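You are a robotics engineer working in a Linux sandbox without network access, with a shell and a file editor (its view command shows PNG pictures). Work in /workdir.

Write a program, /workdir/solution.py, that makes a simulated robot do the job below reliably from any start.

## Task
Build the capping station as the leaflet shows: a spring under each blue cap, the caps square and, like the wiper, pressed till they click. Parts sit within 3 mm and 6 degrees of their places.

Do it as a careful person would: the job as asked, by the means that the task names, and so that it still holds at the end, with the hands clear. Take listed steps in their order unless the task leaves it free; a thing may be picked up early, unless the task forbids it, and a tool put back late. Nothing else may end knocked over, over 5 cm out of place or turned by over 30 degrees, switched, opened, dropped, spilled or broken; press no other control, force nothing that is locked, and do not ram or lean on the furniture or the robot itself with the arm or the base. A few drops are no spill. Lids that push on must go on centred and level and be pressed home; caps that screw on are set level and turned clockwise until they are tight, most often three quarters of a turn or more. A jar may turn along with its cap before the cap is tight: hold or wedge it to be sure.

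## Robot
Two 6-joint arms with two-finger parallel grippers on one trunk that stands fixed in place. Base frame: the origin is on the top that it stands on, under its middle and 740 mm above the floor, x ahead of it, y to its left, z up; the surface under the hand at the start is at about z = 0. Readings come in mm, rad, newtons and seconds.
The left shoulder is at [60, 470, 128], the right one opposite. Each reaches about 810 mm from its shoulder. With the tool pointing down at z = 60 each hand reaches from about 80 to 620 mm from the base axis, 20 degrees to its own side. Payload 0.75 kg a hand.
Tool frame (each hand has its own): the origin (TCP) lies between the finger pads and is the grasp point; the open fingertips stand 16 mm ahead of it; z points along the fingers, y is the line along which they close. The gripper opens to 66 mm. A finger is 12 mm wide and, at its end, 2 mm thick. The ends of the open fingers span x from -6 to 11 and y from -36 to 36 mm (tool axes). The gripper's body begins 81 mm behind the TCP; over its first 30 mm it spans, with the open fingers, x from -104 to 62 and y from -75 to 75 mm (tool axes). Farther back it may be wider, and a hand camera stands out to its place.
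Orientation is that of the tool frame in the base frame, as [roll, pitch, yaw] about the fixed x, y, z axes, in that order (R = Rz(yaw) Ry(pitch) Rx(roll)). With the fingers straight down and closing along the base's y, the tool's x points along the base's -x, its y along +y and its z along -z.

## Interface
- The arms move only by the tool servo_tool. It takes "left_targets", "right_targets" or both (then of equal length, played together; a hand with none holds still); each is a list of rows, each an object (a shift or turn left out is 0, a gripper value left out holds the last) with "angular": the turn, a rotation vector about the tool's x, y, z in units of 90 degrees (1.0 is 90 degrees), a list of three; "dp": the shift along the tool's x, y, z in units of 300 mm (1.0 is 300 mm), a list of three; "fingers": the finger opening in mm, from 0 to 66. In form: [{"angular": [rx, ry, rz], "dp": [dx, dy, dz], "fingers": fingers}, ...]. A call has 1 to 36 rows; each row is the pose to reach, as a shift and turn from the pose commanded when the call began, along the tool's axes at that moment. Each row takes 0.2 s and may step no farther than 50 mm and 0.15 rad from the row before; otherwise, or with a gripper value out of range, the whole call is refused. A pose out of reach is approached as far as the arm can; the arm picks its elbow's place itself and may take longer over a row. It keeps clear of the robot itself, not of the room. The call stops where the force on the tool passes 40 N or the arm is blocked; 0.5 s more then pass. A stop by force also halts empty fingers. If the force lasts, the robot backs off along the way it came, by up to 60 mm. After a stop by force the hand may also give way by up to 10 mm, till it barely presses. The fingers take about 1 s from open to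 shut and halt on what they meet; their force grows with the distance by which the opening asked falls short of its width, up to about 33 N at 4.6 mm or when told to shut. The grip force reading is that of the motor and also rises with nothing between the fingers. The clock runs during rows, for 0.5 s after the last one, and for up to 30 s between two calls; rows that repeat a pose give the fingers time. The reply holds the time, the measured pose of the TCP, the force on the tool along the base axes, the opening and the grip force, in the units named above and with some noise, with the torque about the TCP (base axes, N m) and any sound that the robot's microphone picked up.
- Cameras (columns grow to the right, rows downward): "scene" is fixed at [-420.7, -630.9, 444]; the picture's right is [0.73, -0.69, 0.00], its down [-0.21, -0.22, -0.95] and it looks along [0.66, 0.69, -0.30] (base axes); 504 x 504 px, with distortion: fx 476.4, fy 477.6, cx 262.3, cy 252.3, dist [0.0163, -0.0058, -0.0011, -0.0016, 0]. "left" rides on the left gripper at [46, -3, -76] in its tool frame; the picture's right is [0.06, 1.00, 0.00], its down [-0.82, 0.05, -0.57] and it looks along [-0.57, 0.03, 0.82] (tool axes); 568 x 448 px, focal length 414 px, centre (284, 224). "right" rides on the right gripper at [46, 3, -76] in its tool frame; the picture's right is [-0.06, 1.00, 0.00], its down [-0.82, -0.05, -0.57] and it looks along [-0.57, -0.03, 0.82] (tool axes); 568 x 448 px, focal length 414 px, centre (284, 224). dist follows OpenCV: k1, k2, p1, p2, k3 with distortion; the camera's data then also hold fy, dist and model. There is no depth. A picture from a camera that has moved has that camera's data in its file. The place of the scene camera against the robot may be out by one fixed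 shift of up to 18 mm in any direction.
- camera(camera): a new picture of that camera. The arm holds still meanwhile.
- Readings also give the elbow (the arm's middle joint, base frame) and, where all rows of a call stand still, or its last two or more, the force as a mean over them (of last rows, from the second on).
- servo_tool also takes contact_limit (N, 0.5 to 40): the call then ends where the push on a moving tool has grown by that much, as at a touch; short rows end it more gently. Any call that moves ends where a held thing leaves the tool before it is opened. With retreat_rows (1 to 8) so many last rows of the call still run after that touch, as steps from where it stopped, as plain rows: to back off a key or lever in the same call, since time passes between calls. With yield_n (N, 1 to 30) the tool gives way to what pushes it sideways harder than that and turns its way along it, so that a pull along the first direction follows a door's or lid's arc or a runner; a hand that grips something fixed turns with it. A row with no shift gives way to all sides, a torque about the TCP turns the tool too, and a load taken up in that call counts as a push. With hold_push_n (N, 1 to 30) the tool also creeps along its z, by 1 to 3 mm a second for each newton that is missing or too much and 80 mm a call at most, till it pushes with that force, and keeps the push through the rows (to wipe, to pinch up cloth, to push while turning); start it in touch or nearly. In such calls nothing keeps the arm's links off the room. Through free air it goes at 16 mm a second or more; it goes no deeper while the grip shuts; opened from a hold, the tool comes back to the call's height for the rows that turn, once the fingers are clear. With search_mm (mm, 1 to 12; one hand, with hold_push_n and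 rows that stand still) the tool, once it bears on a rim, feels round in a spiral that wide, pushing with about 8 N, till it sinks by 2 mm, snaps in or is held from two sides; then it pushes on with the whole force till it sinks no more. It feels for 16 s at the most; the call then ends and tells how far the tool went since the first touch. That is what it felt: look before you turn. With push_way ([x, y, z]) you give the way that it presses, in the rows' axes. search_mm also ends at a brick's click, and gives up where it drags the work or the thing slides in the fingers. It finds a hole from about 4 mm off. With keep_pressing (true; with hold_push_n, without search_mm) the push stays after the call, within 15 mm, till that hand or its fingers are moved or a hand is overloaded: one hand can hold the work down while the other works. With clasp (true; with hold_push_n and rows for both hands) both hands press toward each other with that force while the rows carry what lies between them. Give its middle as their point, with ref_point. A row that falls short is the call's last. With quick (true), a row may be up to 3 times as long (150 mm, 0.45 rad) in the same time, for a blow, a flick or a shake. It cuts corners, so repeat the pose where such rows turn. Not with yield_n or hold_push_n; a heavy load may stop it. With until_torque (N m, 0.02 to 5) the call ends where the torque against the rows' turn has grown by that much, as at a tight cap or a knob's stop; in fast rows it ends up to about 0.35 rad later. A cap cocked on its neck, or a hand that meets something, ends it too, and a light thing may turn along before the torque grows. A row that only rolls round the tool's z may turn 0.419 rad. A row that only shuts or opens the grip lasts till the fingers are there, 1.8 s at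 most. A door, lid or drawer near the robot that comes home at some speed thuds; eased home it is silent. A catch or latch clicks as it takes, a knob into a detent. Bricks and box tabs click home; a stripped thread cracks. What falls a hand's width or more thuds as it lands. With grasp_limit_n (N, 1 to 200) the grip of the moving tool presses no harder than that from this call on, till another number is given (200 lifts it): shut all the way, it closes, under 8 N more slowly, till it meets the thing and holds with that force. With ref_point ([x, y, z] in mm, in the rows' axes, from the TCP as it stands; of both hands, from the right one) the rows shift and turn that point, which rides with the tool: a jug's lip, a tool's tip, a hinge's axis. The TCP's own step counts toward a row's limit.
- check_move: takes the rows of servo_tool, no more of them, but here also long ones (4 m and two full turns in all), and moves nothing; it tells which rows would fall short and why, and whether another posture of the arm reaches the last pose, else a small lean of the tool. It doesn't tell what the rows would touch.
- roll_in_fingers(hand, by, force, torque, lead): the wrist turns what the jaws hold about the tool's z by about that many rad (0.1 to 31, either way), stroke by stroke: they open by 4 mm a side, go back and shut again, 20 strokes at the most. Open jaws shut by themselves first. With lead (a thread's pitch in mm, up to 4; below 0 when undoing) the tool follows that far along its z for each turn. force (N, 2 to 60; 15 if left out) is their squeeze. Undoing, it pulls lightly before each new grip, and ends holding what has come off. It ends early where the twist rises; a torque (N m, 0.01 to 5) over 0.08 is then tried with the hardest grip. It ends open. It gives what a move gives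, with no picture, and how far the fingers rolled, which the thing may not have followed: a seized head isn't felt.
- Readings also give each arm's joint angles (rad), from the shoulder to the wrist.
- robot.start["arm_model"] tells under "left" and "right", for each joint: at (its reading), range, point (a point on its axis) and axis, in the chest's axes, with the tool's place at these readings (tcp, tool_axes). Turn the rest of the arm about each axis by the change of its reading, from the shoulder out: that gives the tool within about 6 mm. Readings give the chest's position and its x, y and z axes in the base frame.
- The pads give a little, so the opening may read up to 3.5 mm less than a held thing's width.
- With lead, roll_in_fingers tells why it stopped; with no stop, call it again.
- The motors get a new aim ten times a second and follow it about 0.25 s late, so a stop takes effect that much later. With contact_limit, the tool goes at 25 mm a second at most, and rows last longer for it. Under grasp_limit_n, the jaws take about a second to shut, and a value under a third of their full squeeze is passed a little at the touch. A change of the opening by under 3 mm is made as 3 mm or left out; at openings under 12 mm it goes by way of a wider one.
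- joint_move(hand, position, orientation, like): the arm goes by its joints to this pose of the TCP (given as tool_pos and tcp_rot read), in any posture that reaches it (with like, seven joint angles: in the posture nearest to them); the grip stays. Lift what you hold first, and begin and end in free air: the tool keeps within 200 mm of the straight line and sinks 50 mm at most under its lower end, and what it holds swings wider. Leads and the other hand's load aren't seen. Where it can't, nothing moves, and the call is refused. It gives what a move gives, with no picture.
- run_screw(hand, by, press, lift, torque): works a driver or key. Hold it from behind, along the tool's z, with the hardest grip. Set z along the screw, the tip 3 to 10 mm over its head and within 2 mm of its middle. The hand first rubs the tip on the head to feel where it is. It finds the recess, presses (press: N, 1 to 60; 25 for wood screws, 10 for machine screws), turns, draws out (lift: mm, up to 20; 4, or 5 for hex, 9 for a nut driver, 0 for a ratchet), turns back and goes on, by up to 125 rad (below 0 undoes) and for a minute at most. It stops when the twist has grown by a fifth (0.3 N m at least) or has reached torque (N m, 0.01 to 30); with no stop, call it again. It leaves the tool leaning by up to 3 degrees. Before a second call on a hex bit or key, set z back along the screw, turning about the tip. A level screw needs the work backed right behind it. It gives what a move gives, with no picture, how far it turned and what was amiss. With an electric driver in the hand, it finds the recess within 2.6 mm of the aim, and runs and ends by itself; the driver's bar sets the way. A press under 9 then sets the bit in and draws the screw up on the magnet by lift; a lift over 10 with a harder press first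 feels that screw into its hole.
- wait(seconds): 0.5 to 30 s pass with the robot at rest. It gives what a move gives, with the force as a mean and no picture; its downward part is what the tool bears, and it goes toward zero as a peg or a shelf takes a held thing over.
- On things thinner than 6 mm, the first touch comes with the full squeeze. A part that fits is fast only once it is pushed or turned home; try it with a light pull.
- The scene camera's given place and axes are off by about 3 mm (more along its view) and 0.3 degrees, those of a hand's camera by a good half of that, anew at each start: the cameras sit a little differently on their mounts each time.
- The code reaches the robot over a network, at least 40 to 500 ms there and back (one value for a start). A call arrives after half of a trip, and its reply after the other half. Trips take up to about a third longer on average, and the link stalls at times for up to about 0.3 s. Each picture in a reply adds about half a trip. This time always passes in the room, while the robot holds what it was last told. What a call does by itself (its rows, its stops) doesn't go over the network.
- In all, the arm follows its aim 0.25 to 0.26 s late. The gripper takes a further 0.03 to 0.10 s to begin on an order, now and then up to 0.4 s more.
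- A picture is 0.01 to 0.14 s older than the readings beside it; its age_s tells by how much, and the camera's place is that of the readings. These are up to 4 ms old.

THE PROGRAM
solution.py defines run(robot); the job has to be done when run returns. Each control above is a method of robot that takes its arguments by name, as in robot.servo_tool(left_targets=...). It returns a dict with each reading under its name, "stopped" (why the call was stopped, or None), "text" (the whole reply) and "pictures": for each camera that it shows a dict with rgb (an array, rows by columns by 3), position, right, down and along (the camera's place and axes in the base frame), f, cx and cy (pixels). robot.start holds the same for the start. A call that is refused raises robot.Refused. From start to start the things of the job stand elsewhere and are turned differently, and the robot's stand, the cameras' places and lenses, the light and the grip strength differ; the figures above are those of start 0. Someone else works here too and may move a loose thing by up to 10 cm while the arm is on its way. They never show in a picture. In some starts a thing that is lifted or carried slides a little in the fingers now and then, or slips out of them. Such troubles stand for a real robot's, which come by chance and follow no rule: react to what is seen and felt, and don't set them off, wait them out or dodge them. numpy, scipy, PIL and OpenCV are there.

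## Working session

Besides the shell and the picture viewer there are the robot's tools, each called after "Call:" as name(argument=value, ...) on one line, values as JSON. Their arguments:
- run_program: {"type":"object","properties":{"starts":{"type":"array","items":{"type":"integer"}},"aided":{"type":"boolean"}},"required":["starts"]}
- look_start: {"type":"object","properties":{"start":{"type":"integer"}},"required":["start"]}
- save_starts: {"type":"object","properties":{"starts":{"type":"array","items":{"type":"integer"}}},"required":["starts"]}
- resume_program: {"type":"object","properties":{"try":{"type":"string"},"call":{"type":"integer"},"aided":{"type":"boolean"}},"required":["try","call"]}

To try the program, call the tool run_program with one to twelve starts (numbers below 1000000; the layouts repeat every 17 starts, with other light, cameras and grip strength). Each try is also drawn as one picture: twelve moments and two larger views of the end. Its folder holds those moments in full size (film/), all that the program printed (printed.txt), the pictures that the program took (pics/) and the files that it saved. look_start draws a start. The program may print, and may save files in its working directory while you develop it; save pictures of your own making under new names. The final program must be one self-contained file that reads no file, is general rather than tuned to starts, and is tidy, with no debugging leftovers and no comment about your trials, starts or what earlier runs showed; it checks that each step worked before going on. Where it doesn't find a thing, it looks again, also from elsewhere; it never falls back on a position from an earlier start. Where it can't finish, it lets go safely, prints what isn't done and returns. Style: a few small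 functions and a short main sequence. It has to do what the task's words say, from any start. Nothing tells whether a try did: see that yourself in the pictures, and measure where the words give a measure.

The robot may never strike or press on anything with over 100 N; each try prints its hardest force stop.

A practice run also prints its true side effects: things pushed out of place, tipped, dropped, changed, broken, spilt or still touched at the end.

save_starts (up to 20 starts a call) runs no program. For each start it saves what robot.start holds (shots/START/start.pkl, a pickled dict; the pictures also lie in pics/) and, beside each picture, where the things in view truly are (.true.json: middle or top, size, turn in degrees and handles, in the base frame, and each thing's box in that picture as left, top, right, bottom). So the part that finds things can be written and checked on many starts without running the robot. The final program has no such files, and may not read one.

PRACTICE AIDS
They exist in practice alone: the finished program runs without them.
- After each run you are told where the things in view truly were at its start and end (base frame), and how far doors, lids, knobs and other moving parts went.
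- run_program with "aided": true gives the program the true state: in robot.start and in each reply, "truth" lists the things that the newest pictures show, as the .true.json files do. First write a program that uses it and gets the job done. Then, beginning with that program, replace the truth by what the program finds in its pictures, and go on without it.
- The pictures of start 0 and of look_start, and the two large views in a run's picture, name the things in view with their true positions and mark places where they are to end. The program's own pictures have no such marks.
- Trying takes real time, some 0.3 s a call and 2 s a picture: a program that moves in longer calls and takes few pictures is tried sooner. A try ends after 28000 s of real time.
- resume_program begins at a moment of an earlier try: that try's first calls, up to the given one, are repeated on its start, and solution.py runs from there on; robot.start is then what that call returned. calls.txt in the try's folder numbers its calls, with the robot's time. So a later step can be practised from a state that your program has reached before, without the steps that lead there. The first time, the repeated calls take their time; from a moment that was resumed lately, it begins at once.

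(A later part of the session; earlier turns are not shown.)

```bash
cd /workdir; cat src/i_station0.py src/j_handling.py
```

```text
# ---------------------------------------------------------------- looking round

# Survey poses: swing toward the middle (degrees), distance from the shoulder, height, tilt (degrees).
SURVEY = [(0, 250, 265, 27), (15, 330, 225, 5), (30, 250, 265, 27), (45, 420, 225, 5),
          (72, 420, 225, 5), (90, 250, 265, 27), (60, 250, 265, 27)]
# Looks at the plate: how far along it toward the arm, heading from the arm's own, tilt (both in degrees), distance.
PLATE_LOOKS = [(40, 0, 0, 190), (-40, 0, -20, 170), (0, 80, 0, 170), (0, 155, 10, 200),
               (50, 40, 25, 170), (0, -80, 0, 170), (0, -155, 10, 200), (-40, -30, -10, 230)]
# Looks round a spot (heading, tilt, distance), and close looks at it in the order of their preference (tilt, heading).
NEAR_LOOKS = [(0, 0, 260), (90, 0, 240), (-90, 0, 240), (0, 30, 300), (160, 0, 240)]
CLOSE_LOOKS = list(itertools.product((0, 20, -20, 35), (0, 90, -90, 170, 45, -45, 135, -135)))


class Cell:
    """The two arms, and what they know of the room."""

    def __init__(self, robot):
        self.arms = [Arm(robot, "left"), Arm(robot, "right")]
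        self.room, self.calibration = Room(self.arms), Calibration(self.arms)
        self.lost_at = None

    def move(self, arm, goal, opening=None):
        """Takes the arm to these joint positions, once the other arm is out of the way."""
        for other in self.arms:
            if other is not arm and other.side * other.now[1, 3] < 400:
                other.follow(self.room.route(other, READY, other.opening))
        arm.follow(self.room.route(arm, goal, arm.opening if opening is None else opening), opening,
                   20 if arm.held else 40)

    def sweep(self, arm, extra_swing=0):
        """Pictures of the arm's half of the table from high above."""
        for swing, out, height, tilt in SURVEY:
            tool = (pose(arm.shoulder * (1, 1, 0), (0, 0, -arm.side * deg(swing + extra_swing)))
                    @ pose((out, 0, height), (0, deg(tilt), 0)) @ DOWN)
            self.move(arm, arm.solve(tool), 66)
            yield arm.look()

    def sight_plate(self, views):
        """Adds the views that show enough of the plate to the calibration."""
        for view in views:
            guess, _ = locate(PLATE, [self.calibration.plate], [view], 30, (4, 4, 4, 0.02, 0.02, 0.02))
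            found, match = fit(PLATE, guess, [view], (9, 9, 9, 0.05, 0.05, 0.05), (6, 3))
            if match > 0.6 and len(visible_edges(view, PLATE, found, ())[0]) > 250:
                self.calibration.add(view, found)
                self.calibration.solve()
        self.room.plate = Thing(PLATE, self.calibration.plate)

    def first_look(self, arm):
        """Sweeps the table till the plate is seen, and calibrates the arm roughly on it."""
        for extra_swing in (0, 14, -8):
            views = list(self.sweep(arm, extra_swing))
            arm.tint = np.median(np.vstack([view.table_tint() for view in views]), axis=0) - TABLE_COLOUR
            fit_mount(arm, views)
            sightings = [(view, *find_plate(view)) for view in views]
            for view, place, match in sightings:
                if match > 0.6:
                    self.calibration.add(view, place)
            if any(match > 0.6 for _, _, match in sightings):
                self.calibration.solve()
                self.sight_plate([view for view, _, match in sightings if match <= 0.6])
                return views
        raise Stuck("the base plate was not found")

    def looks(self, arm, poses):
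        """Pictures of spots, each from a heading beside the arm's own, a tilt (both in degrees) and a distance."""
        for spot, heading, tilt, distance in poses:
            dx, dy, _ = spot - arm.shoulder
            goal = arm.solve(gaze(spot, np.arctan2(dy, dx) + deg(heading), deg(tilt), distance))
            if reachable(goal) and self.room.clearance(arm, goal, 66) > 20:
                try:
                    self.move(arm, goal, 66)
                except Trouble:
                    continue
                yield arm.look()

    def plate_looks(self, arm):
        return self.looks(arm, [(apply(self.room.plate.pose, (0, y * arm.side, 10)), *rest) for y, *rest in PLATE_LOOKS])

    def survey(self):
        """Maps the room, calibrates both arms on the plate, and gives all the views taken."""
        views = [view for arm in self.arms for view in self.first_look(arm)]
        self.room.enclose(find_sides(views), find_leaflet(views, self.room.plate.pose))
        for arm in self.arms:
            for view in self.plate_looks(arm):
                self.sight_plate([view])
                views.append(view)
        self.lost_at = self.room.plate.middle
        return views

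    def nearest_first(self, spot):
        return sorted(self.arms, key=lambda arm: norm(spot - arm.shoulder))

    def views_round(self, spot):
        """Pictures of the surroundings of a spot, and then of everything."""
        arms = self.nearest_first(spot)
        yield from self.looks(arms[0], [(spot * (1, 1, 0), *rest) for rest in NEAR_LOOKS])
        for extra_swing, arm in itertools.product((0, 12), arms):
            yield from self.plate_looks(arm)
            yield from self.sweep(arm, extra_swing)

    def close_views(self, spot, size):
        """Up to four close pictures of a thing of this size, from different sides."""
        poses = [(spot, heading, tilt, 135 + 0.7 * size) for tilt, heading in CLOSE_LOOKS]
        return itertools.islice((view for arm in self.nearest_first(spot) for view in self.looks(arm, poses)), 4)

    def inspect(self, hint):
        """Looks closely at a hint, and notes the part that is there, if any."""
        views, blanks, spot = [], 0, hint.spot
        for view in self.close_views(spot, hint.size):
            near = [h for h in hints(view, self.room, [hint.colour]) if norm(h.spot - spot) < 25 + h.size / 2]
            blanks += not near
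            if blanks > len(views) + 1:
                break
            views += [view] * bool(near)
            if near and len(views) > 1:
                part, match = identify(min(near, key=lambda h: norm(h.spot - spot)), views, self.room)
                print("    inspected", part.kind.name, round(match, 2), part.middle, part.pose[2, :3], len(views))
                if match > 0.66 - 0.04 * len(views):
                    self.room.parts.append(part)
                    return
        print("    nothing at", spot)

    def look_for(self, kind, count, views):
        """Follows up the hints in the views till so many loose parts of the kind are known. Tells whether they are."""
        def enough():
            return sum(part.kind is kind for part in self.room.parts) >= count

        views, examined = iter(views), []
        while not enough() and (view := next(views, None)):
            for hint in hints(view, self.room, [kind.colour]):
                if not enough() and all(norm(hint.spot - spot) > 12 for spot in examined):
                    examined.append(hint.spot)
                    self.inspect(hint)
        return enough()

    def forget(self, part):
        """Notes that a part is no longer where it was thought to be."""
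        self.room.parts.remove(part)
        self.lost_at = part.middle


# ---------------------------------------------------------------- taking parts and putting them down

PINCH = np.array([3.3, 0, 12.0])  # where the fingers bear on a part, in the tool frame
FINGERTIP = np.array([(8.5, 0, 17.3), (-2, 0, 17.3), (11, 0, 5), (-6, 0, 5)])
RELEASE = 7                       # by how much the fingers open to let go
CARRY = 45                        # the height at which a load clears all loose parts
LEANS = 33, -45                   # tilts of a grasp from which the hand can stand up what lies on its side
AXES = dict(x=0, y=1, z=2)
Grasp = collections.namedtuple("Grasp", "cost arm part grip width opening")
Rest = collections.namedtuple("Rest", "cost tool")


def pinching(point, heading, tilt):
    """The tool pose that pinches this point, leaning about the line along which the fingers close."""
    return pose(point, (0, 0, heading)) @ about_y(tilt) @ DOWN @ pose(-PINCH)


def above(tool, height):
    """The tool pose, raised if need be till the fingertips are at this height."""
    return shift(z=max(0, height - apply(tool, FINGERTIP)[:, 2].min())) @ tool


def at_pinch(move):
    """The twist about the pinch that makes a move in the tool frame."""
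    return twist(pose(-PINCH) @ move @ pose(PINCH))


def slid(grip, move):
    """A grip changed by a twist about the pinch."""
    return pose(PINCH) @ untwist(move) @ pose(-PINCH) @ grip


def strain(arm, *tools):
    """How awkward the poses are for the arm: infinite where one is out of reach."""
    joints = np.array([arm.solve(tool) for tool in tools])
    if not reachable(joints):
        return np.inf
    room = np.minimum(joints - JOINT_LOW, JOINT_HIGH - joints).min(0)
    return 10 * np.maximum(0.25 - room, 0).sum() + 2 * max(1.1 - joints[0, 2], 0) + 0.1 * abs(joints[0, 5])


def cheapest(options, count=1):
    return sorted((option for option in options if option.cost < np.inf), key=lambda option: option.cost)[:count]


class Hands(Cell):
    """Picks, carries and sets down."""

    def __init__(self, robot):
        super().__init__(robot)
        self.strays = []  # spots beside parts that have been inspected once
        self.taken = []   # tool poses of the grasps tried so far, so that one that fails is not chosen for ever

    def gap(self, arm, tools, openings, part):
        """The least clearance of the hand at these poses."""
        least = np.inf
        for tool, opening in itertools.product(tools, openings):
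            if least > 0:
                least = min(least, self.room.clearance(arm, arm.solve(tool), opening, but=part))
        return least

    def grasps(self, arm, part, tilts):
        """The ways in which the hand can take the part as it lies."""
        kind, tried = part.kind, []
        middle, floor = apply(part.pose, (0, 0, kind.height)), apply(part.pose, part.shape.corners)[:, 2].min()
        for turn, (axis, width), sign, tilt in itertools.product(kind.turns, kind.widths.items(), (1, -1), tilts):
            dx, dy, dz = sign * (part.pose @ turn)[:3, AXES[axis]]
            lowest = above(pinching(middle, np.arctan2(-dx, dy), deg(tilt)), floor + 1.5)
            if abs(dz) > 0.14 or any(abs(lowest - other).max() < 0.02 for other in tried):
                continue
            tried.append(lowest)
            repeats = sum((abs(twist(inv(lowest) @ other)) < (5, 5, 5, 0.2, 0.2, 0.3)).all() for other in self.taken)
            cost = strain(arm, lowest, lowest @ shift(z=-45), shift(z=CARRY) @ lowest) + abs(tilt) / 15 + 1.5 * repeats
            for higher, spare in itertools.product((0, 2.5), (18, 11, 6)) if cost < np.inf else ():
                tool = shift(z=higher) @ lowest
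                gap = self.gap(arm, [tool @ shift(z=-back) for back in (0, 15, 45)], [width + spare], part)
                if gap > 0.8 and width + spare <= 66:
                    cost += higher + (18 - spare) / 4 + 2 / gap
                    yield Grasp(cost, arm, part, inv(tool) @ part.pose, width, width + spare)
                    break

    def placing(self, grasp, tool):
        """What it costs to come down to this pose, let go and leave upward."""
        way = [shift(z=up) @ tool for up in (1.5, 12, CARRY)]
        cost = strain(grasp.arm, *way)
        if cost < np.inf:
            gap = self.gap(grasp.arm, way, [grasp.width, grasp.width + RELEASE], grasp.part)
            cost += 3 / gap if gap > 0.5 else np.inf
        return Rest(cost, tool)

    def see(self, arm, part):
        """Looks at a part that should lie under the hand, notes its pose, and makes sure of its surroundings."""
        view, up = arm.look(), abs(part.pose[2, :3])
        found, match = locate(part.shape, [part.pose], [view], 25, np.r_[3 - 2.3 * up, 0.005 + 0.1 * up],
                              self.room.near(part.middle, 100, but=part))
        print("    see", part.kind.name, round(match, 2), twist(inv(part.pose) @ found) * (1, 1, 1, 57, 57, 57))
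        if match > 0.4:
            part.pose = found
        strays = [hint for hint in hints(view, self.room, COLOURS) if part.distance(hint.spot)[0] < 30 + hint.size / 2
                  and all(norm(hint.spot - spot) > 12 for spot in self.strays)]
        if match <= 0.4 or strays:
            print("    strays", strays)
            self.forget(part)
            for hint in strays:
                self.strays.append(hint.spot)
                self.inspect(hint)
            raise Trouble(f"the {part.kind.name} or something beside it has moved")

    def pick(self, grasp):
        arm, part = grasp.arm, grasp.part
        back = shift(z=apply(grasp.grip, part.shape.corners)[:, 2].min() - FINGERTIP[0, 2] - 6)
        tool = part.pose @ inv(grasp.grip)
        self.taken.append(tool)
        self.move(arm, arm.solve(tool @ shift(z=-20) @ back), grasp.opening)
        for attempt in range(3):
            self.see(arm, part)
            tool = part.pose @ inv(grasp.grip)
            if attempt and norm((tool @ back - arm.now)[:3, 3]) < 2.2:
                break
            arm.settle(tool @ back, tool, PINCH, 1.0)
        arm.glide(tool, 1.8, contact_limit=15)
        arm.relax()
        arm.held, part.grip = grasp, grasp.grip
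        arm.fingers(0, part.kind.squeeze)
        miss = at_pinch(inv(arm.now) @ tool)
        part.grip = slid(grasp.grip, miss * (1, 0, 1, 0, 1, part.kind.round))
        print("    at grasp", miss * (1, 1, 1, 57, 57, 57), "opening", arm.opening)
        if not -7 < arm.opening - grasp.width < 2:
            self.let_go(arm)
            self.forget(part)
            raise Trouble(f"the fingers missed the {part.kind.name}")
        arm.rise(CARRY)

    def regard(self, view):
        """Notes how the held part sits in the fingers. Tells whether that is about as it was."""
        part, others = view.arm.held.part, [self.room.plate]
        part.pose = view.tool @ part.grip
        if part.kind.colour is STEEL:  # from so near, one coil passes for the next
            return True

        def unmoved(place):
            change = at_pinch(inv(view.tool) @ place @ inv(part.grip))
            return norm(change[:3]) < 2.5 and norm(change[3:]) < 0.07

        shape, spread = part.squeezed(view.opening), np.r_[0.8 + 0.4 * abs(part.grip[2, :3]), 0.02 + 0.03 * abs(part.grip[1, :3])]
        slides = [view.tool @ slid(part.grip, (0, 0, drop, 0, swing, 0))
                  for drop in range(-8, 9, 2) for swing in np.arange(-0.5, 0.51, 0.05)]
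        fits = [fit(shape, guess, [view], spread, (5, 3), others)
                for guess in [part.pose] + search(shape, slides, view, 32, others, 6)]
        found, match = max(fits, key=lambda f: f[1] + 0.08 * unmoved(f[0]))
        print("    in hand", round(match, 2), at_pinch(inv(view.tool) @ found @ inv(part.grip)) * (1, 1, 1, 57, 57, 57), round(fits[0][1], 2), view.opening)
        steady, part.pose, part.grip = unmoved(found), found, inv(view.tool) @ found
        return steady

    def hover(self, arm, options, height):
        """Takes the held part over the cheapest of the places that suit its grip. Gives the view there, and the place."""
        for _ in range(3):
            rests = cheapest(options(arm.held, arm.held.part.grip))
            if not rests:
                break
            self.move(arm, arm.solve(shift(z=height) @ rests[0].tool))
            view = arm.look()
            if self.regard(view):
                return view, rests[0].tool
        raise Trouble(f"the {arm.held.part.kind.name} cannot be put down as it is held")

    def let_go(self, arm):
        grasp = arm.held
        arm.relax()
        grasp.part.pose, arm.held = arm.now @ grasp.part.grip, None
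        arm.fingers(min(max(grasp.width, arm.opening) + RELEASE, 66))
        arm.rise(42)

    def free_spots(self, part):
        """Places on the table with room for the part and the fingers, those best for both arms first."""
        spots = np.array([(x, y, 5.0) for x in range(60, 460, 15) for y in range(-330, 331, 15)])
        spare = np.min([thing.distance(spots) for thing in self.room.things(but=part)], axis=0) - norm(part.shape.size) / 2
        far = np.max([norm(spots - arm.shoulder, axis=1) for arm in self.arms], axis=0)
        costs = np.maximum(far - 520, 0) / 25 + np.maximum(45 - spare, 0) / 8
        chosen = []
        for k in np.argsort(costs):
            if spare[k] > 12 and len(chosen) < 8 and all(norm(spots[k] - spot) > 40 for _, spot in chosen):
                chosen.append((costs[k], spots[k]))
        return chosen

    def rests(self, grasp, grip, spots):
        """The ways to put the part down on a free spot, first those in which it is nearest to upright."""
        found, shape = [], grasp.part.shape
        for axis, sign in itertools.product(range(3), (1, -1)):
            ux, uy, uz = sign * grip[:3, axis]
            tilt, toppled = np.arctan2(ux, -uz), 1 if axis < 2 else 0 if grasp.part.kind.upright(sign) else 2
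            if abs(uy) > 0.5 or abs(tilt) > deg(65):
                continue
            for (cost, spot), heading, ease in itertools.product(spots, np.arange(12) * np.pi / 6, (0, 8, 16)):
                tool = pinching(spot, heading, tilt - np.sign(tilt) * deg(ease))
                tool = pose((spot - apply(tool @ grip, shape.middle)) * (1, 1, 0)) @ tool
                tool = above(shift(z=-apply(tool @ grip, shape.corners)[:, 2].min()) @ tool, 0.5)
                drop = apply(tool @ grip, shape.corners)[:, 2].min()
                found.append(Rest(cost + 30 * toppled + ease / 6 + drop + strain(grasp.arm, tool), tool))
        for cost, tool in cheapest(found, None):
            cost += self.placing(grasp, tool).cost
            if cost < np.inf:
                yield Rest(cost, tool)

    def can_stand_up(self, part, place):
        """Whether the part, laid down so, is upright or leaves the hand room to stand it up."""
        part.pose = rested(part.shape, place)
        return part.kind.upright(part.pose[2, 2]) or any(
            part.kind.upright(-grasp.grip[2, 2]) for arm in self.arms for grasp in self.grasps(arm, part, LEANS))

    def put_down(self, arm, tool):
        """Lowers the held part to this pose, or till it touches, and lets go."""
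        with contextlib.suppress(Trouble):
            arm.glide(shift(z=-1) @ tool, 2, contact_limit=8)
        self.let_go(arm)

    def set_aside(self, arm):
        """Puts the held part down where it is easier to take, and has it looked at afresh."""
        part = arm.held.part

        def options(grasp, grip):
            return [Rest(cost + 10 * (not self.can_stand_up(part, tool @ grip)), tool)
                    for cost, tool in itertools.islice(self.rests(grasp, grip, self.free_spots(part)), 24)]

        self.put_down(arm, self.hover(arm, options, CARRY)[1])
        self.forget(part)

    def plan_relay(self, parts):
        """The best grasp by which to take one of the parts to a better place."""
        plans = []
        for part in parts:
            spots = self.free_spots(part)
            for arm, tilt in itertools.product(self.arms, (0, -15, 15, -30, *LEANS)):
                plans += [grasp._replace(cost=grasp.cost + rest.cost)
                          for grasp in cheapest(self.grasps(arm, part, [tilt]), 2)
                          for rest in itertools.islice(self.rests(grasp, grasp.grip, spots), 4)]
        return next(iter(cheapest(plans)), None)

    def recover(self, arm):
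        """Frees the hand after a mishap."""
        part = arm.held and arm.held.part
        arm.relax()
        if part:
            arm.fingers(0, part.kind.squeeze)
            if arm.opening < 4:
                part.pose, arm.held = arm.now @ part.grip, None
                self.forget(part)
        if self.room.clearance(arm, arm.joints, arm.opening, arm.held and part.outline(), part) < 20:
            arm.rise(35)
        if arm.held:
            self.set_aside(arm)

    def withdraw(self, arm):
        """Lets go of anything that the hand holds, and raises the arm clear."""
        with contextlib.suppress(Trouble):
            self.recover(arm)
        with contextlib.suppress(Trouble):
            if arm.held:
                self.put_down(arm, shift(z=-apply(arm.now, arm.held.part.outline())[:, 2].min()) @ arm.now)
            self.move(arm, READY, 66)
```

```bash
cd /workdir; cat src/k_build.py dev/log.py dev/wrap.py dev/mk.sh dev/dv.py
```

```text
# ---------------------------------------------------------------- building the station

class Builder(Hands):
    """Fits the parts to the station."""

    def __init__(self, robot):
        super().__init__(robot)
        self.to_do = list(STEPS)

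    def needed(self, kind):
        return sum(step[0] is kind for step in self.to_do)

    def get_ready(self):
        views = self.survey()
        for kind in KINDS:
            self.look_for(kind, self.needed(kind) or 1, views)
        return True

    def find_missing(self):
        for kind in KINDS:
            if not self.look_for(kind, self.needed(kind), self.views_round(self.lost_at)):
                raise Stuck(f"a {kind.name} was not found")

    def seatings(self, grasp, grip, seat):
        """The ways in which the part, held so, can go on its seat."""
        return [self.placing(grasp, self.room.plate.pose @ seat @ turn @ inv(grip)) for turn in grasp.part.kind.turns]

    def plan_seating(self, parts, seat):
        """The best grasp that takes one of the parts straight to the seat."""
        for tilts in ((0,), (-15, 15)):
            for plan in cheapest(grasp._replace(cost=grasp.cost + rest.cost)
                                 for part in parts if part.pose[2, 2] > 0.9 for arm in self.arms
                                 for grasp in cheapest(self.grasps(arm, part, tilts), 4)
                                 for rest in self.seatings(grasp, grasp.grip, seat)):
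                return plan
        return None

    def seat_in(self, view, part, seat):
        """The pose that the held part is to take, as this view shows the station."""
        station = self.room.plate
        found, match = fit(station.shape, station.pose, [view], (0.6, 0.6, 0.5, 0.002, 0.002, 0.003), (5, 3), [part])
        print("    station", round(match, 2), twist(inv(station.pose) @ found) * (1, 1, 1, 57, 57, 57))
        goal = (found if match > 0.4 else station.pose) @ seat
        turn = yaw_of(inv(goal) @ part.pose)
        return goal @ about_z(turn if part.kind.round else np.pi * round(turn / np.pi))

    def lower(self, arm, tool, depth):
        """Lowers the held part onto its seat, stirring where it catches. Gives how far the tool stays above its pose."""
        point = arm.held.part.grip[:3, 3]

        def height():
            return apply(arm.now - tool, point)[2]

        arm.settle(shift(z=depth + 2.5) @ tool, tool, point, 0.55)
        for target in (*np.arange(depth - 3.5, 0, -4.5), -3):
            arm.glide(shift(z=target) @ tool, 1.2)
            print("    down", round(target, 1), apply(inv(tool @ arm.held.part.grip) @ arm.now, point), arm.push, arm.clicked)
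            for radius in (2.5, 4.5):
                if height() > max(target + 2.5, 2.2) and not arm.clicked:
                    arm.stir(radius)
                    print("    stir", radius, apply(inv(tool @ arm.held.part.grip) @ arm.now, point), arm.push, arm.clicked)
            if arm.clicked or height() > target + 3 and arm.push > 3.5:
                break
        return height()

    def press_home(self, arm):
        """Presses the held part straight down, harder and harder, till it clicks; if it won't, with a new grip."""
        grasp = arm.held
        for force in (10, 14, 18, 23, 30) * 3:
            if arm.clicked:
                return
            with contextlib.suppress(Trouble):
                arm.press(grasp.part.grip[:3, 3], force)
            print("    press", force, arm.now[:3, 3], arm.push, arm.clicked)
            if force == 30 and not arm.clicked:
                arm.relax()
                arm.fingers(grasp.width + 3)
                arm.fingers(0)
        print(f"The {grasp.part.kind.name} was pressed down, but no click was heard.")

    def insert(self, arm, seat):
        """Takes the held part to its seat, puts it in and lets go. Gives its intended pose."""
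        part, kind = arm.held.part, arm.held.part.kind
        for _ in range(4):
            view, _ = self.hover(arm, functools.partial(self.seatings, seat=seat), kind.depth + 18)
            goal, height, arm.clicked = self.seat_in(view, part, seat), np.inf, False
            with contextlib.suppress(Trouble):
                height = self.lower(arm, goal @ inv(part.grip), kind.depth)
            if arm.opening < 4:
                raise Trouble(f"the {kind.name} slipped out")
            if arm.clicked or height < 2.5 + kind.clicks and self.regard(arm.look()):
                if kind.clicks:
                    self.press_home(arm)
                self.let_go(arm)
                return goal
            arm.rise(kind.depth + 18)
        raise Trouble(f"the {kind.name} would not go on its seat")

    def seated(self, arm, part):
        """Looks, from several sides if need be, whether the part sits at its pose."""
        arm.fingers(66)
        for view in itertools.chain([arm.look()], self.close_views(part.middle, part.shape.size.max())):
            found, match = fit(part.shape, part.pose, [view], (0.9, 0.9, 2, 0.04, 0.04, 0.1), (10, 6, 3), [self.room.plate])
            off = twist(inv(part.pose) @ found)
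            print("    check", round(match, 2), off * (1, 1, 1, 57, 57, 57))
            if match > 0.55 and (abs(off) < (2, 2, 2.8, 0.08, 0.08, 1 if part.kind.round else 0.08)).all():
                return True
        return False

    def in_the_way(self):
        """The loose parts that stand on the bare plate."""
        return [part for part in self.room.parts if len(self.to_do) == len(STEPS) and part.kind is not GEAR
                and apply(part.pose, part.shape.corners)[:, 2].min() > 3]

    def advance(self):
        """Takes the next part to its seat, or else a part to a better place. Tells whether one is now built in."""
        self.find_missing()
        kind, seat = self.to_do[0]
        parts = [part for part in self.room.parts if part.kind is kind]
        direct = None if self.in_the_way() else self.plan_seating(parts, seat)
        grasp = direct or self.plan_relay(self.in_the_way()) or self.plan_relay(parts)
        if not grasp:
            raise Stuck(f"there is no way to take the {kind.name}")
        arm, part = grasp.arm, grasp.part
        print("    plan", part.kind.name, bool(direct), arm.hand, part.pose[:3, 3], grasp.width, grasp.opening, round(grasp.cost, 1), round(np.degrees(np.arccos(-(part.pose @ inv(grasp.grip))[2, 2].clip(-1, 1)))))
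        self.pick(grasp)
        if not direct:
            self.set_aside(arm)
            return False
        part.pose = self.insert(arm, seat)
        if not (self.seated(arm, part) or kind.clicks):
            self.forget(part)
            raise Trouble(f"the {kind.name} does not sit in its place")
        self.room.parts.remove(part)
        self.room.plate = joined(self.room.plate, part)
        self.to_do.pop(0)
        return True

    def persist(self, step):
        """Repeats a step till it tells of success, and frees the hands after each mishap."""
        mishap = None
        for _ in range(14):
            try:
                for arm in self.arms if mishap else ():
                    self.recover(arm)
                mishap = None
                if step():
                    return
            except Trouble as trouble:
                print("Trying again:", trouble)
                mishap = trouble
        raise Stuck(mishap or "too many tries")


def run(robot):
    builder = Builder(robot)
    try:
        builder.persist(builder.get_ready)
        while builder.to_do:
            builder.persist(builder.advance)
        print("The capping station is built.")
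    except Stuck as reason:
        print(f"Not finished: {reason}. Still to be fitted:", ", ".join(kind.name for kind, _ in builder.to_do))
    for arm in builder.arms:
        builder.withdraw(arm)
import pickle, time
class Logged:
    """Development wrapper: records each call and reply."""
    def __init__(s, robot, name='log.pkl'):
        s._r=robot; s.Refused=robot.Refused; s.start=robot.start; s._f=open(name,'wb'); s._n=0; s.tag=None
        s._put('start',{},robot.start)
    def _put(s,name,kw,rep):
        rep=dict(rep); rep['pictures']={c:{k:v for k,v in p.items() if k!='rgb'} for c,p in rep.get('pictures',{}).items()}
        pickle.dump(dict(n=s._n,name=name,kw=kw,rep=rep,tag=s.tag),s._f); s._f.flush(); s._n+=1
    def note(s,**kw):
        pickle.dump(dict(n=s._n,name='note',kw=kw,rep={'pictures':{}},tag=s.tag),s._f); s._f.flush()
    def __getattr__(s,name):
        fn=getattr(s._r,name)
        def call(**kw):
            rep=fn(**kw); s._last=rep; s._put(name,kw,rep); return rep
        return call


import builtins, time as _time
_run = run
def run(robot):
    """development: log every call, and stamp printed lines with call number, robot time and processor time"""
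    global print
    np.set_printoptions(precision=2, suppress=True, linewidth=220)
    robot = Logged(robot); robot._last = robot.start; robot.tag = 'survey'; clock = [0]; out = open('debug.txt', 'w')
    def print(*a):
        clock[0] = robot._last.get('clock', clock[0])
        if a and str(a[0]).strip() == 'plan': robot.tag = a[1]
        builtins.print(f"[{robot._n} {clock[0]:.0f}s {_time.process_time():.0f}]", *a, file=out, flush=True)
        if not str(a[0]).startswith('    '): builtins.print(robot._n, *a)
    _run(robot)


_look = Arm.look
_cell = Cell.__init__
def _cell_init(self, robot):
    _cell(self, robot); Arm.cell = self
Cell.__init__ = _cell_init
def _noting_look(arm):
    """development: note the program's beliefs beside each picture"""
    import sys
    room, held = arm.cell.room, arm.held
    arm.robot.note(by=sys._getframe(1).f_code.co_name, hand=arm.hand, arm={k: getattr(arm, k) for k in ('base', 'offsets', 'mount', 'given_mount', 'tint')},
                   plate=room.plate and room.plate.pose, held=held and (held.part.kind.name, held.part.grip, held.grip, held.width),
                   parts=[(p.kind.name, p.pose) for p in room.parts], done=len(STEPS) - len(arm.cell.to_do))
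    return _look(arm)
Arm.look = _noting_look
#!/bin/bash
# mk.sh files... -> solution.py
cd /workdir; cat "$@" > solution.py; python -m py_compile solution.py && wc -l solution.py
"""dev helpers: load src as one module, rebuild views from logs, draw."""
import sys,glob,types,numpy as np,cv2,pickle
sys.path.insert(0,'/workdir/dev'); import rd
from PIL import Image
np.set_printoptions(precision=2,suppress=True,linewidth=200)
S=types.ModuleType('S'); sys.modules['S']=S
for f in sorted(glob.glob('/workdir/src/*.py')): exec(compile(open(f).read(),f,'exec'),S.__dict__)
globals().update({k:v for k,v in S.__dict__.items() if not k.startswith('__')})
def views(run,want=None,arms=None):
    L=rd.load(run); st=L[0]['rep']; arms=arms or {h:S.Kinematics(st,h) for h in('left','right')}; out=[]; last=st
    for e in L[1:]:
        if 'clock' in e['rep']: last=e['rep']
        for cam,p in e['rep']['pictures'].items():
            if cam=='scene' or 'file' not in p or (want and not want(e)): continue
            a=arms[cam]; a.joints=a.backward(S.reading(last,cam)); a.opening=last[cam+'_opening']
            v=S.View(a,rd.rgb(p)); v.tag=e['tag']; v.truth=e['rep'].get('truth'); v.file=p['file']; v.n=e['n']; out.append(v)
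    return arms,out
def draw(view,items,s=3,crop=None,others=(),flip=True,gamma=.7,text=None):
    im=cv2.resize((255*(view.rgb/255.)**gamma).astype(np.uint8),None,fx=s,fy=s,interpolation=cv2.INTER_CUBIC); c=None
    for k,(shape,place) in enumerate(items):
        P,uv,nrm=S.visible_edges(view,shape,place,others if k==0 else [])
        if c is None: c=view.pixels(S.apply(place,shape.corners.mean(0))[None])[0]
        for p,n in zip(uv,nrm):
            t=n[::-1]*(1,-1)*.8; a=((p+.5-t)*s-.5)*16; b=((p+.5+t)*s-.5)*16
            cv2.line(im,tuple(a.astype(int)),tuple(b.astype(int)),[(0,255,0),(255,0,255),(0,255,255),(255,255,0)][k%4],1,cv2.LINE_AA,4)
    if crop:
        c=(c*s).astype(int); x0=int(np.clip(c[0]-crop//2,0,im.shape[1]-crop)); y0=int(np.clip(c[1]-crop//2,0,im.shape[0]-crop)); im=im[y0:y0+crop,x0:x0+crop]
    im=np.ascontiguousarray(im[::-1,::-1] if flip else im)
    if text: cv2.putText(im,text,(3,14),0,.45,(255,255,0),1,cv2.LINE_AA)
    return im
def sheet(ims,cols,out='/workdir/tmp/a.png'):
    ims=list(ims)
    while len(ims)%cols: ims.append(0*ims[0])
    Image.fromarray(np.vstack([np.hstack(ims[i:i+cols]) for i in range(0,len(ims),cols)])).save(out)
def true_pose(t): 
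    return S.pose([*t['centre'][:2],t['foot_top_z'][0]],(0,0,np.radians(t.get('yaw',t.get('turn',t.get('yaw_deg',0))))))
def calibrated(run,want=None,redo=False):
    """views of a run with the arms calibrated offline (cached)"""
    import os
    arms,V=views(run); f=f'/workdir/tmp/cal_{run}.pkl'
    if redo or not os.path.exists(f):
        c=S.Cell.__new__(S.Cell); c.arms=list(arms.values()); c.room=S.Room(c.arms); c.calibration=S.Calibration(c.arms)
        for a in c.arms:
            c.sweep=lambda arm,e=0:[v for v in V if v.tag=='survey' and v.arm is arm]; a.opening=c.sweep(a,0)[0].opening; c.first_look(a)
        c.sight_plate([v for v in V if v.tag=='plate'])
        pickle.dump(dict(plate=c.calibration.plate,sight=[(a.hand,q,m) for a,q,m in c.calibration.sightings],**{h:{k:getattr(a,k) for k in('base','offsets','mount','given_mount','tint')} for h,a in arms.items()}),open(f,'wb'))
    K=pickle.load(open(f,'rb'))
    for h,a in arms.items(): a.__dict__.update(K[h])
    return arms,[v for v in V if not want or want(v)],K
RUNS=['010_start17']+[f'011_start{s}' for s in(18,20,24,27,29,31)]
def truth_of(v):
    """the truth entry that a close-up was aimed at (None if it was moved)"""
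    for t in v.truth:
        if t['name']==v.tag[0] and list(t['centre'])==list(v.tag[1]): return t
KN={'lift gear':S.GEAR,'waste ink pad':S.PAD,'spittoon funnel':S.FUNNEL,'nozzle wiper':S.WIPER,'cap sled':S.SLED,'cap spring':S.SPRING,'nozzle cap':S.CAP}
SH={**{k:v.shape for k,v in KN.items()},'peg strip':S.STRIP.shape}
KA={**KN,'peg strip':S.STRIP}
def scatter(x,y,c=None,title='',size=(270,200),xr=None,yr=None):
    w,h=size; im=np.full((h,w,3),255,np.uint8); x=np.asarray(x,float); y=np.asarray(y,float); xr=xr or (x.min(),x.max()+1e-9); yr=yr or (y.min(),y.max()+1e-9)
    X=lambda v:int(25+(v-xr[0])/(xr[1]-xr[0])*(w-32)); Y=lambda v:int(h-16-(v-yr[0])/(yr[1]-yr[0])*(h-34))
    for v in np.linspace(*yr,5): cv2.line(im,(25,Y(v)),(w,Y(v)),(215,)*3); cv2.putText(im,f'{v:.3g}',(0,Y(v)+3),0,.3,(0,0,0))
    for v in np.linspace(*xr,5): cv2.line(im,(X(v),14),(X(v),h-14),(215,)*3); cv2.putText(im,f'{v:.3g}',(X(v)-14,h-3),0,.3,(0,0,0))
    for i in range(len(x)):
        col=(0,0,0) if c is None else c[i] if np.ndim(c[i]) else (int(128+127*c[i]),int(200*(1-abs(c[i]))),int(128-127*c[i])); cv2.circle(im,(X(x[i]),Y(y[i])),2,tuple(map(int,col)),-1)
    cv2.putText(im,title,(30,11),0,.4,(0,0,0)); return im
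ALL=RUNS+['016_start2']+[f'019_start{s}' for s in(38,39,40,42,43,45,47,49,50)]
def truths(V,tags=('survey',)):
    T={}
    for v in V:
        if v.tag in tags:
            for t in v.truth: T[t['name'],tuple(t['centre'])]=t
    return list(T.values())
def gauge(run,K):
    """from the true base frame to the calibrated one (plates stand on a 25 mm grid)"""
    return K['plate']@S.inv(S.shift(*np.round(K['plate'][:2,3]/25)*25))
def room_of(arms,V,K):
    r=S.Room(list(arms.values())); r.plate=S.Thing(S.PLATE,K['plate']); sv=[v for v in V if v.tag=='survey']
    r.enclose(S.find_sides(sv),S.find_leaflet(sv,K['plate'])); return r
def tpose(G,t):
    P=S.pose([*t['centre'][:2],t['foot_top_z'][0]],(0,0,np.radians(t['yaw']+90)))
    if t['tilt']>45: P=S.pose(t['centre'],(0,0,np.radians(t['yaw']+90)))@S.about_y(np.pi/2)@S.pose(-SH[t['name']].middle)
    return G@P
```

```bash
cd /workdir; for s in 109 110 113 103 106 114; do echo "== $s"; ls -la --time-style=full-iso runs/021_start$s | awk '{print $5,$7,$9}'; ls runs/021_start$s/pics | wc -l; done; ls -la --time-style=full-iso runs/021_start104| awk '{print $5,$7,$9}'; free -m; nproc; cat /sys/fs/cgroup/memory.max /sys/fs/cgroup/memory.events /sys/fs/cgroup/memory.peak 2>/dev/null
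```

```text
== 109
  
4096 07:55:34.477890313 .
4096 07:49:27.100871269 ..
976 00:00:00.000000000 calls.txt
0 07:48:41.976243099 debug.txt
4096 07:55:34.389890310 film
945019 00:00:00.000000000 film.png
257037 07:50:14.681878625 log.pkl
4096 07:50:10.478801834 pics
0 07:48:41.317079728 printed.txt
75486 07:48:40.975943479 solution.py
50
== 110
  
4096 07:55:49.033890845 .
4096 07:49:27.100871269 ..
1174 00:00:00.000000000 calls.txt
0 07:48:42.069875240 debug.txt
4096 07:55:49.025890845 film
1006705 00:00:00.000000000 film.png
294112 07:55:38.269890452 log.pkl
4096 07:55:38.249890451 pics
0 07:48:41.573875222 printed.txt
75486 07:48:41.235655323 solution.py
60
== 113
  
4096 07:58:09.773245806 .
4096 07:49:27.100871269 ..
1210 00:00:00.000000000 calls.txt
0 07:48:43.218200875 debug.txt
4096 07:58:09.429895977 film
1002372 00:00:00.000000000 film.png
303569 07:55:52.061890956 log.pkl
4096 07:58:02.657895729 pics
0 07:48:42.781037111 printed.txt
75486 07:48:42.442935641 solution.py
62
== 103
  
4096 07:49:05.851327596 .
4096 07:49:27.100871269 ..
4096 07:58:29.633896715 .link
0 07:49:05.851327596 debug.txt
295018 07:58:29.769896720 log.pkl
4096 07:58:29.617896715 pics
0 07:49:05.324882507 printed.txt
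75486 07:49:04.980712988 solution.py
58
== 106
  
4096 07:49:28.019184225 .
4096 07:49:27.100871269 ..
4096 07:58:30.081896732 .link
0 07:49:28.019184225 debug.txt
284956 07:58:31.077896768 log.pkl
4096 07:58:29.817896722 pics
0 07:49:25.734277431 printed.txt
75486 07:49:25.378758842 solution.py
56
== 114
  
4096 07:48:44.368697386 .
4096 07:49:27.100871269 ..
4096 07:58:28.021327068 .link
329 07:58:19.441896343 debug.txt
365888 07:58:28.025896656 log.pkl
4096 07:58:28.021327068 pics
0 07:48:43.917875308 printed.txt
75486 07:48:43.579216573 solution.py
68
  
4096 08:23:55.737952493 .
4096 07:49:27.100871269 ..
11899 00:00:00.000000000 calls.txt
28182 08:23:00.461950473 debug.txt
4096 08:23:55.689952491 film
989724 00:00:00.000000000 film.png
2693638 08:23:08.857950780 log.pkl
12288 08:23:00.381950470 pics
34 08:23:00.461950473 printed.txt
75486 07:49:05.102705510 solution.py
               total        used        free      shared  buff/cache   available
Mem:            3984         355        3615          13         238        3629
Swap:              0           0           0
2
```

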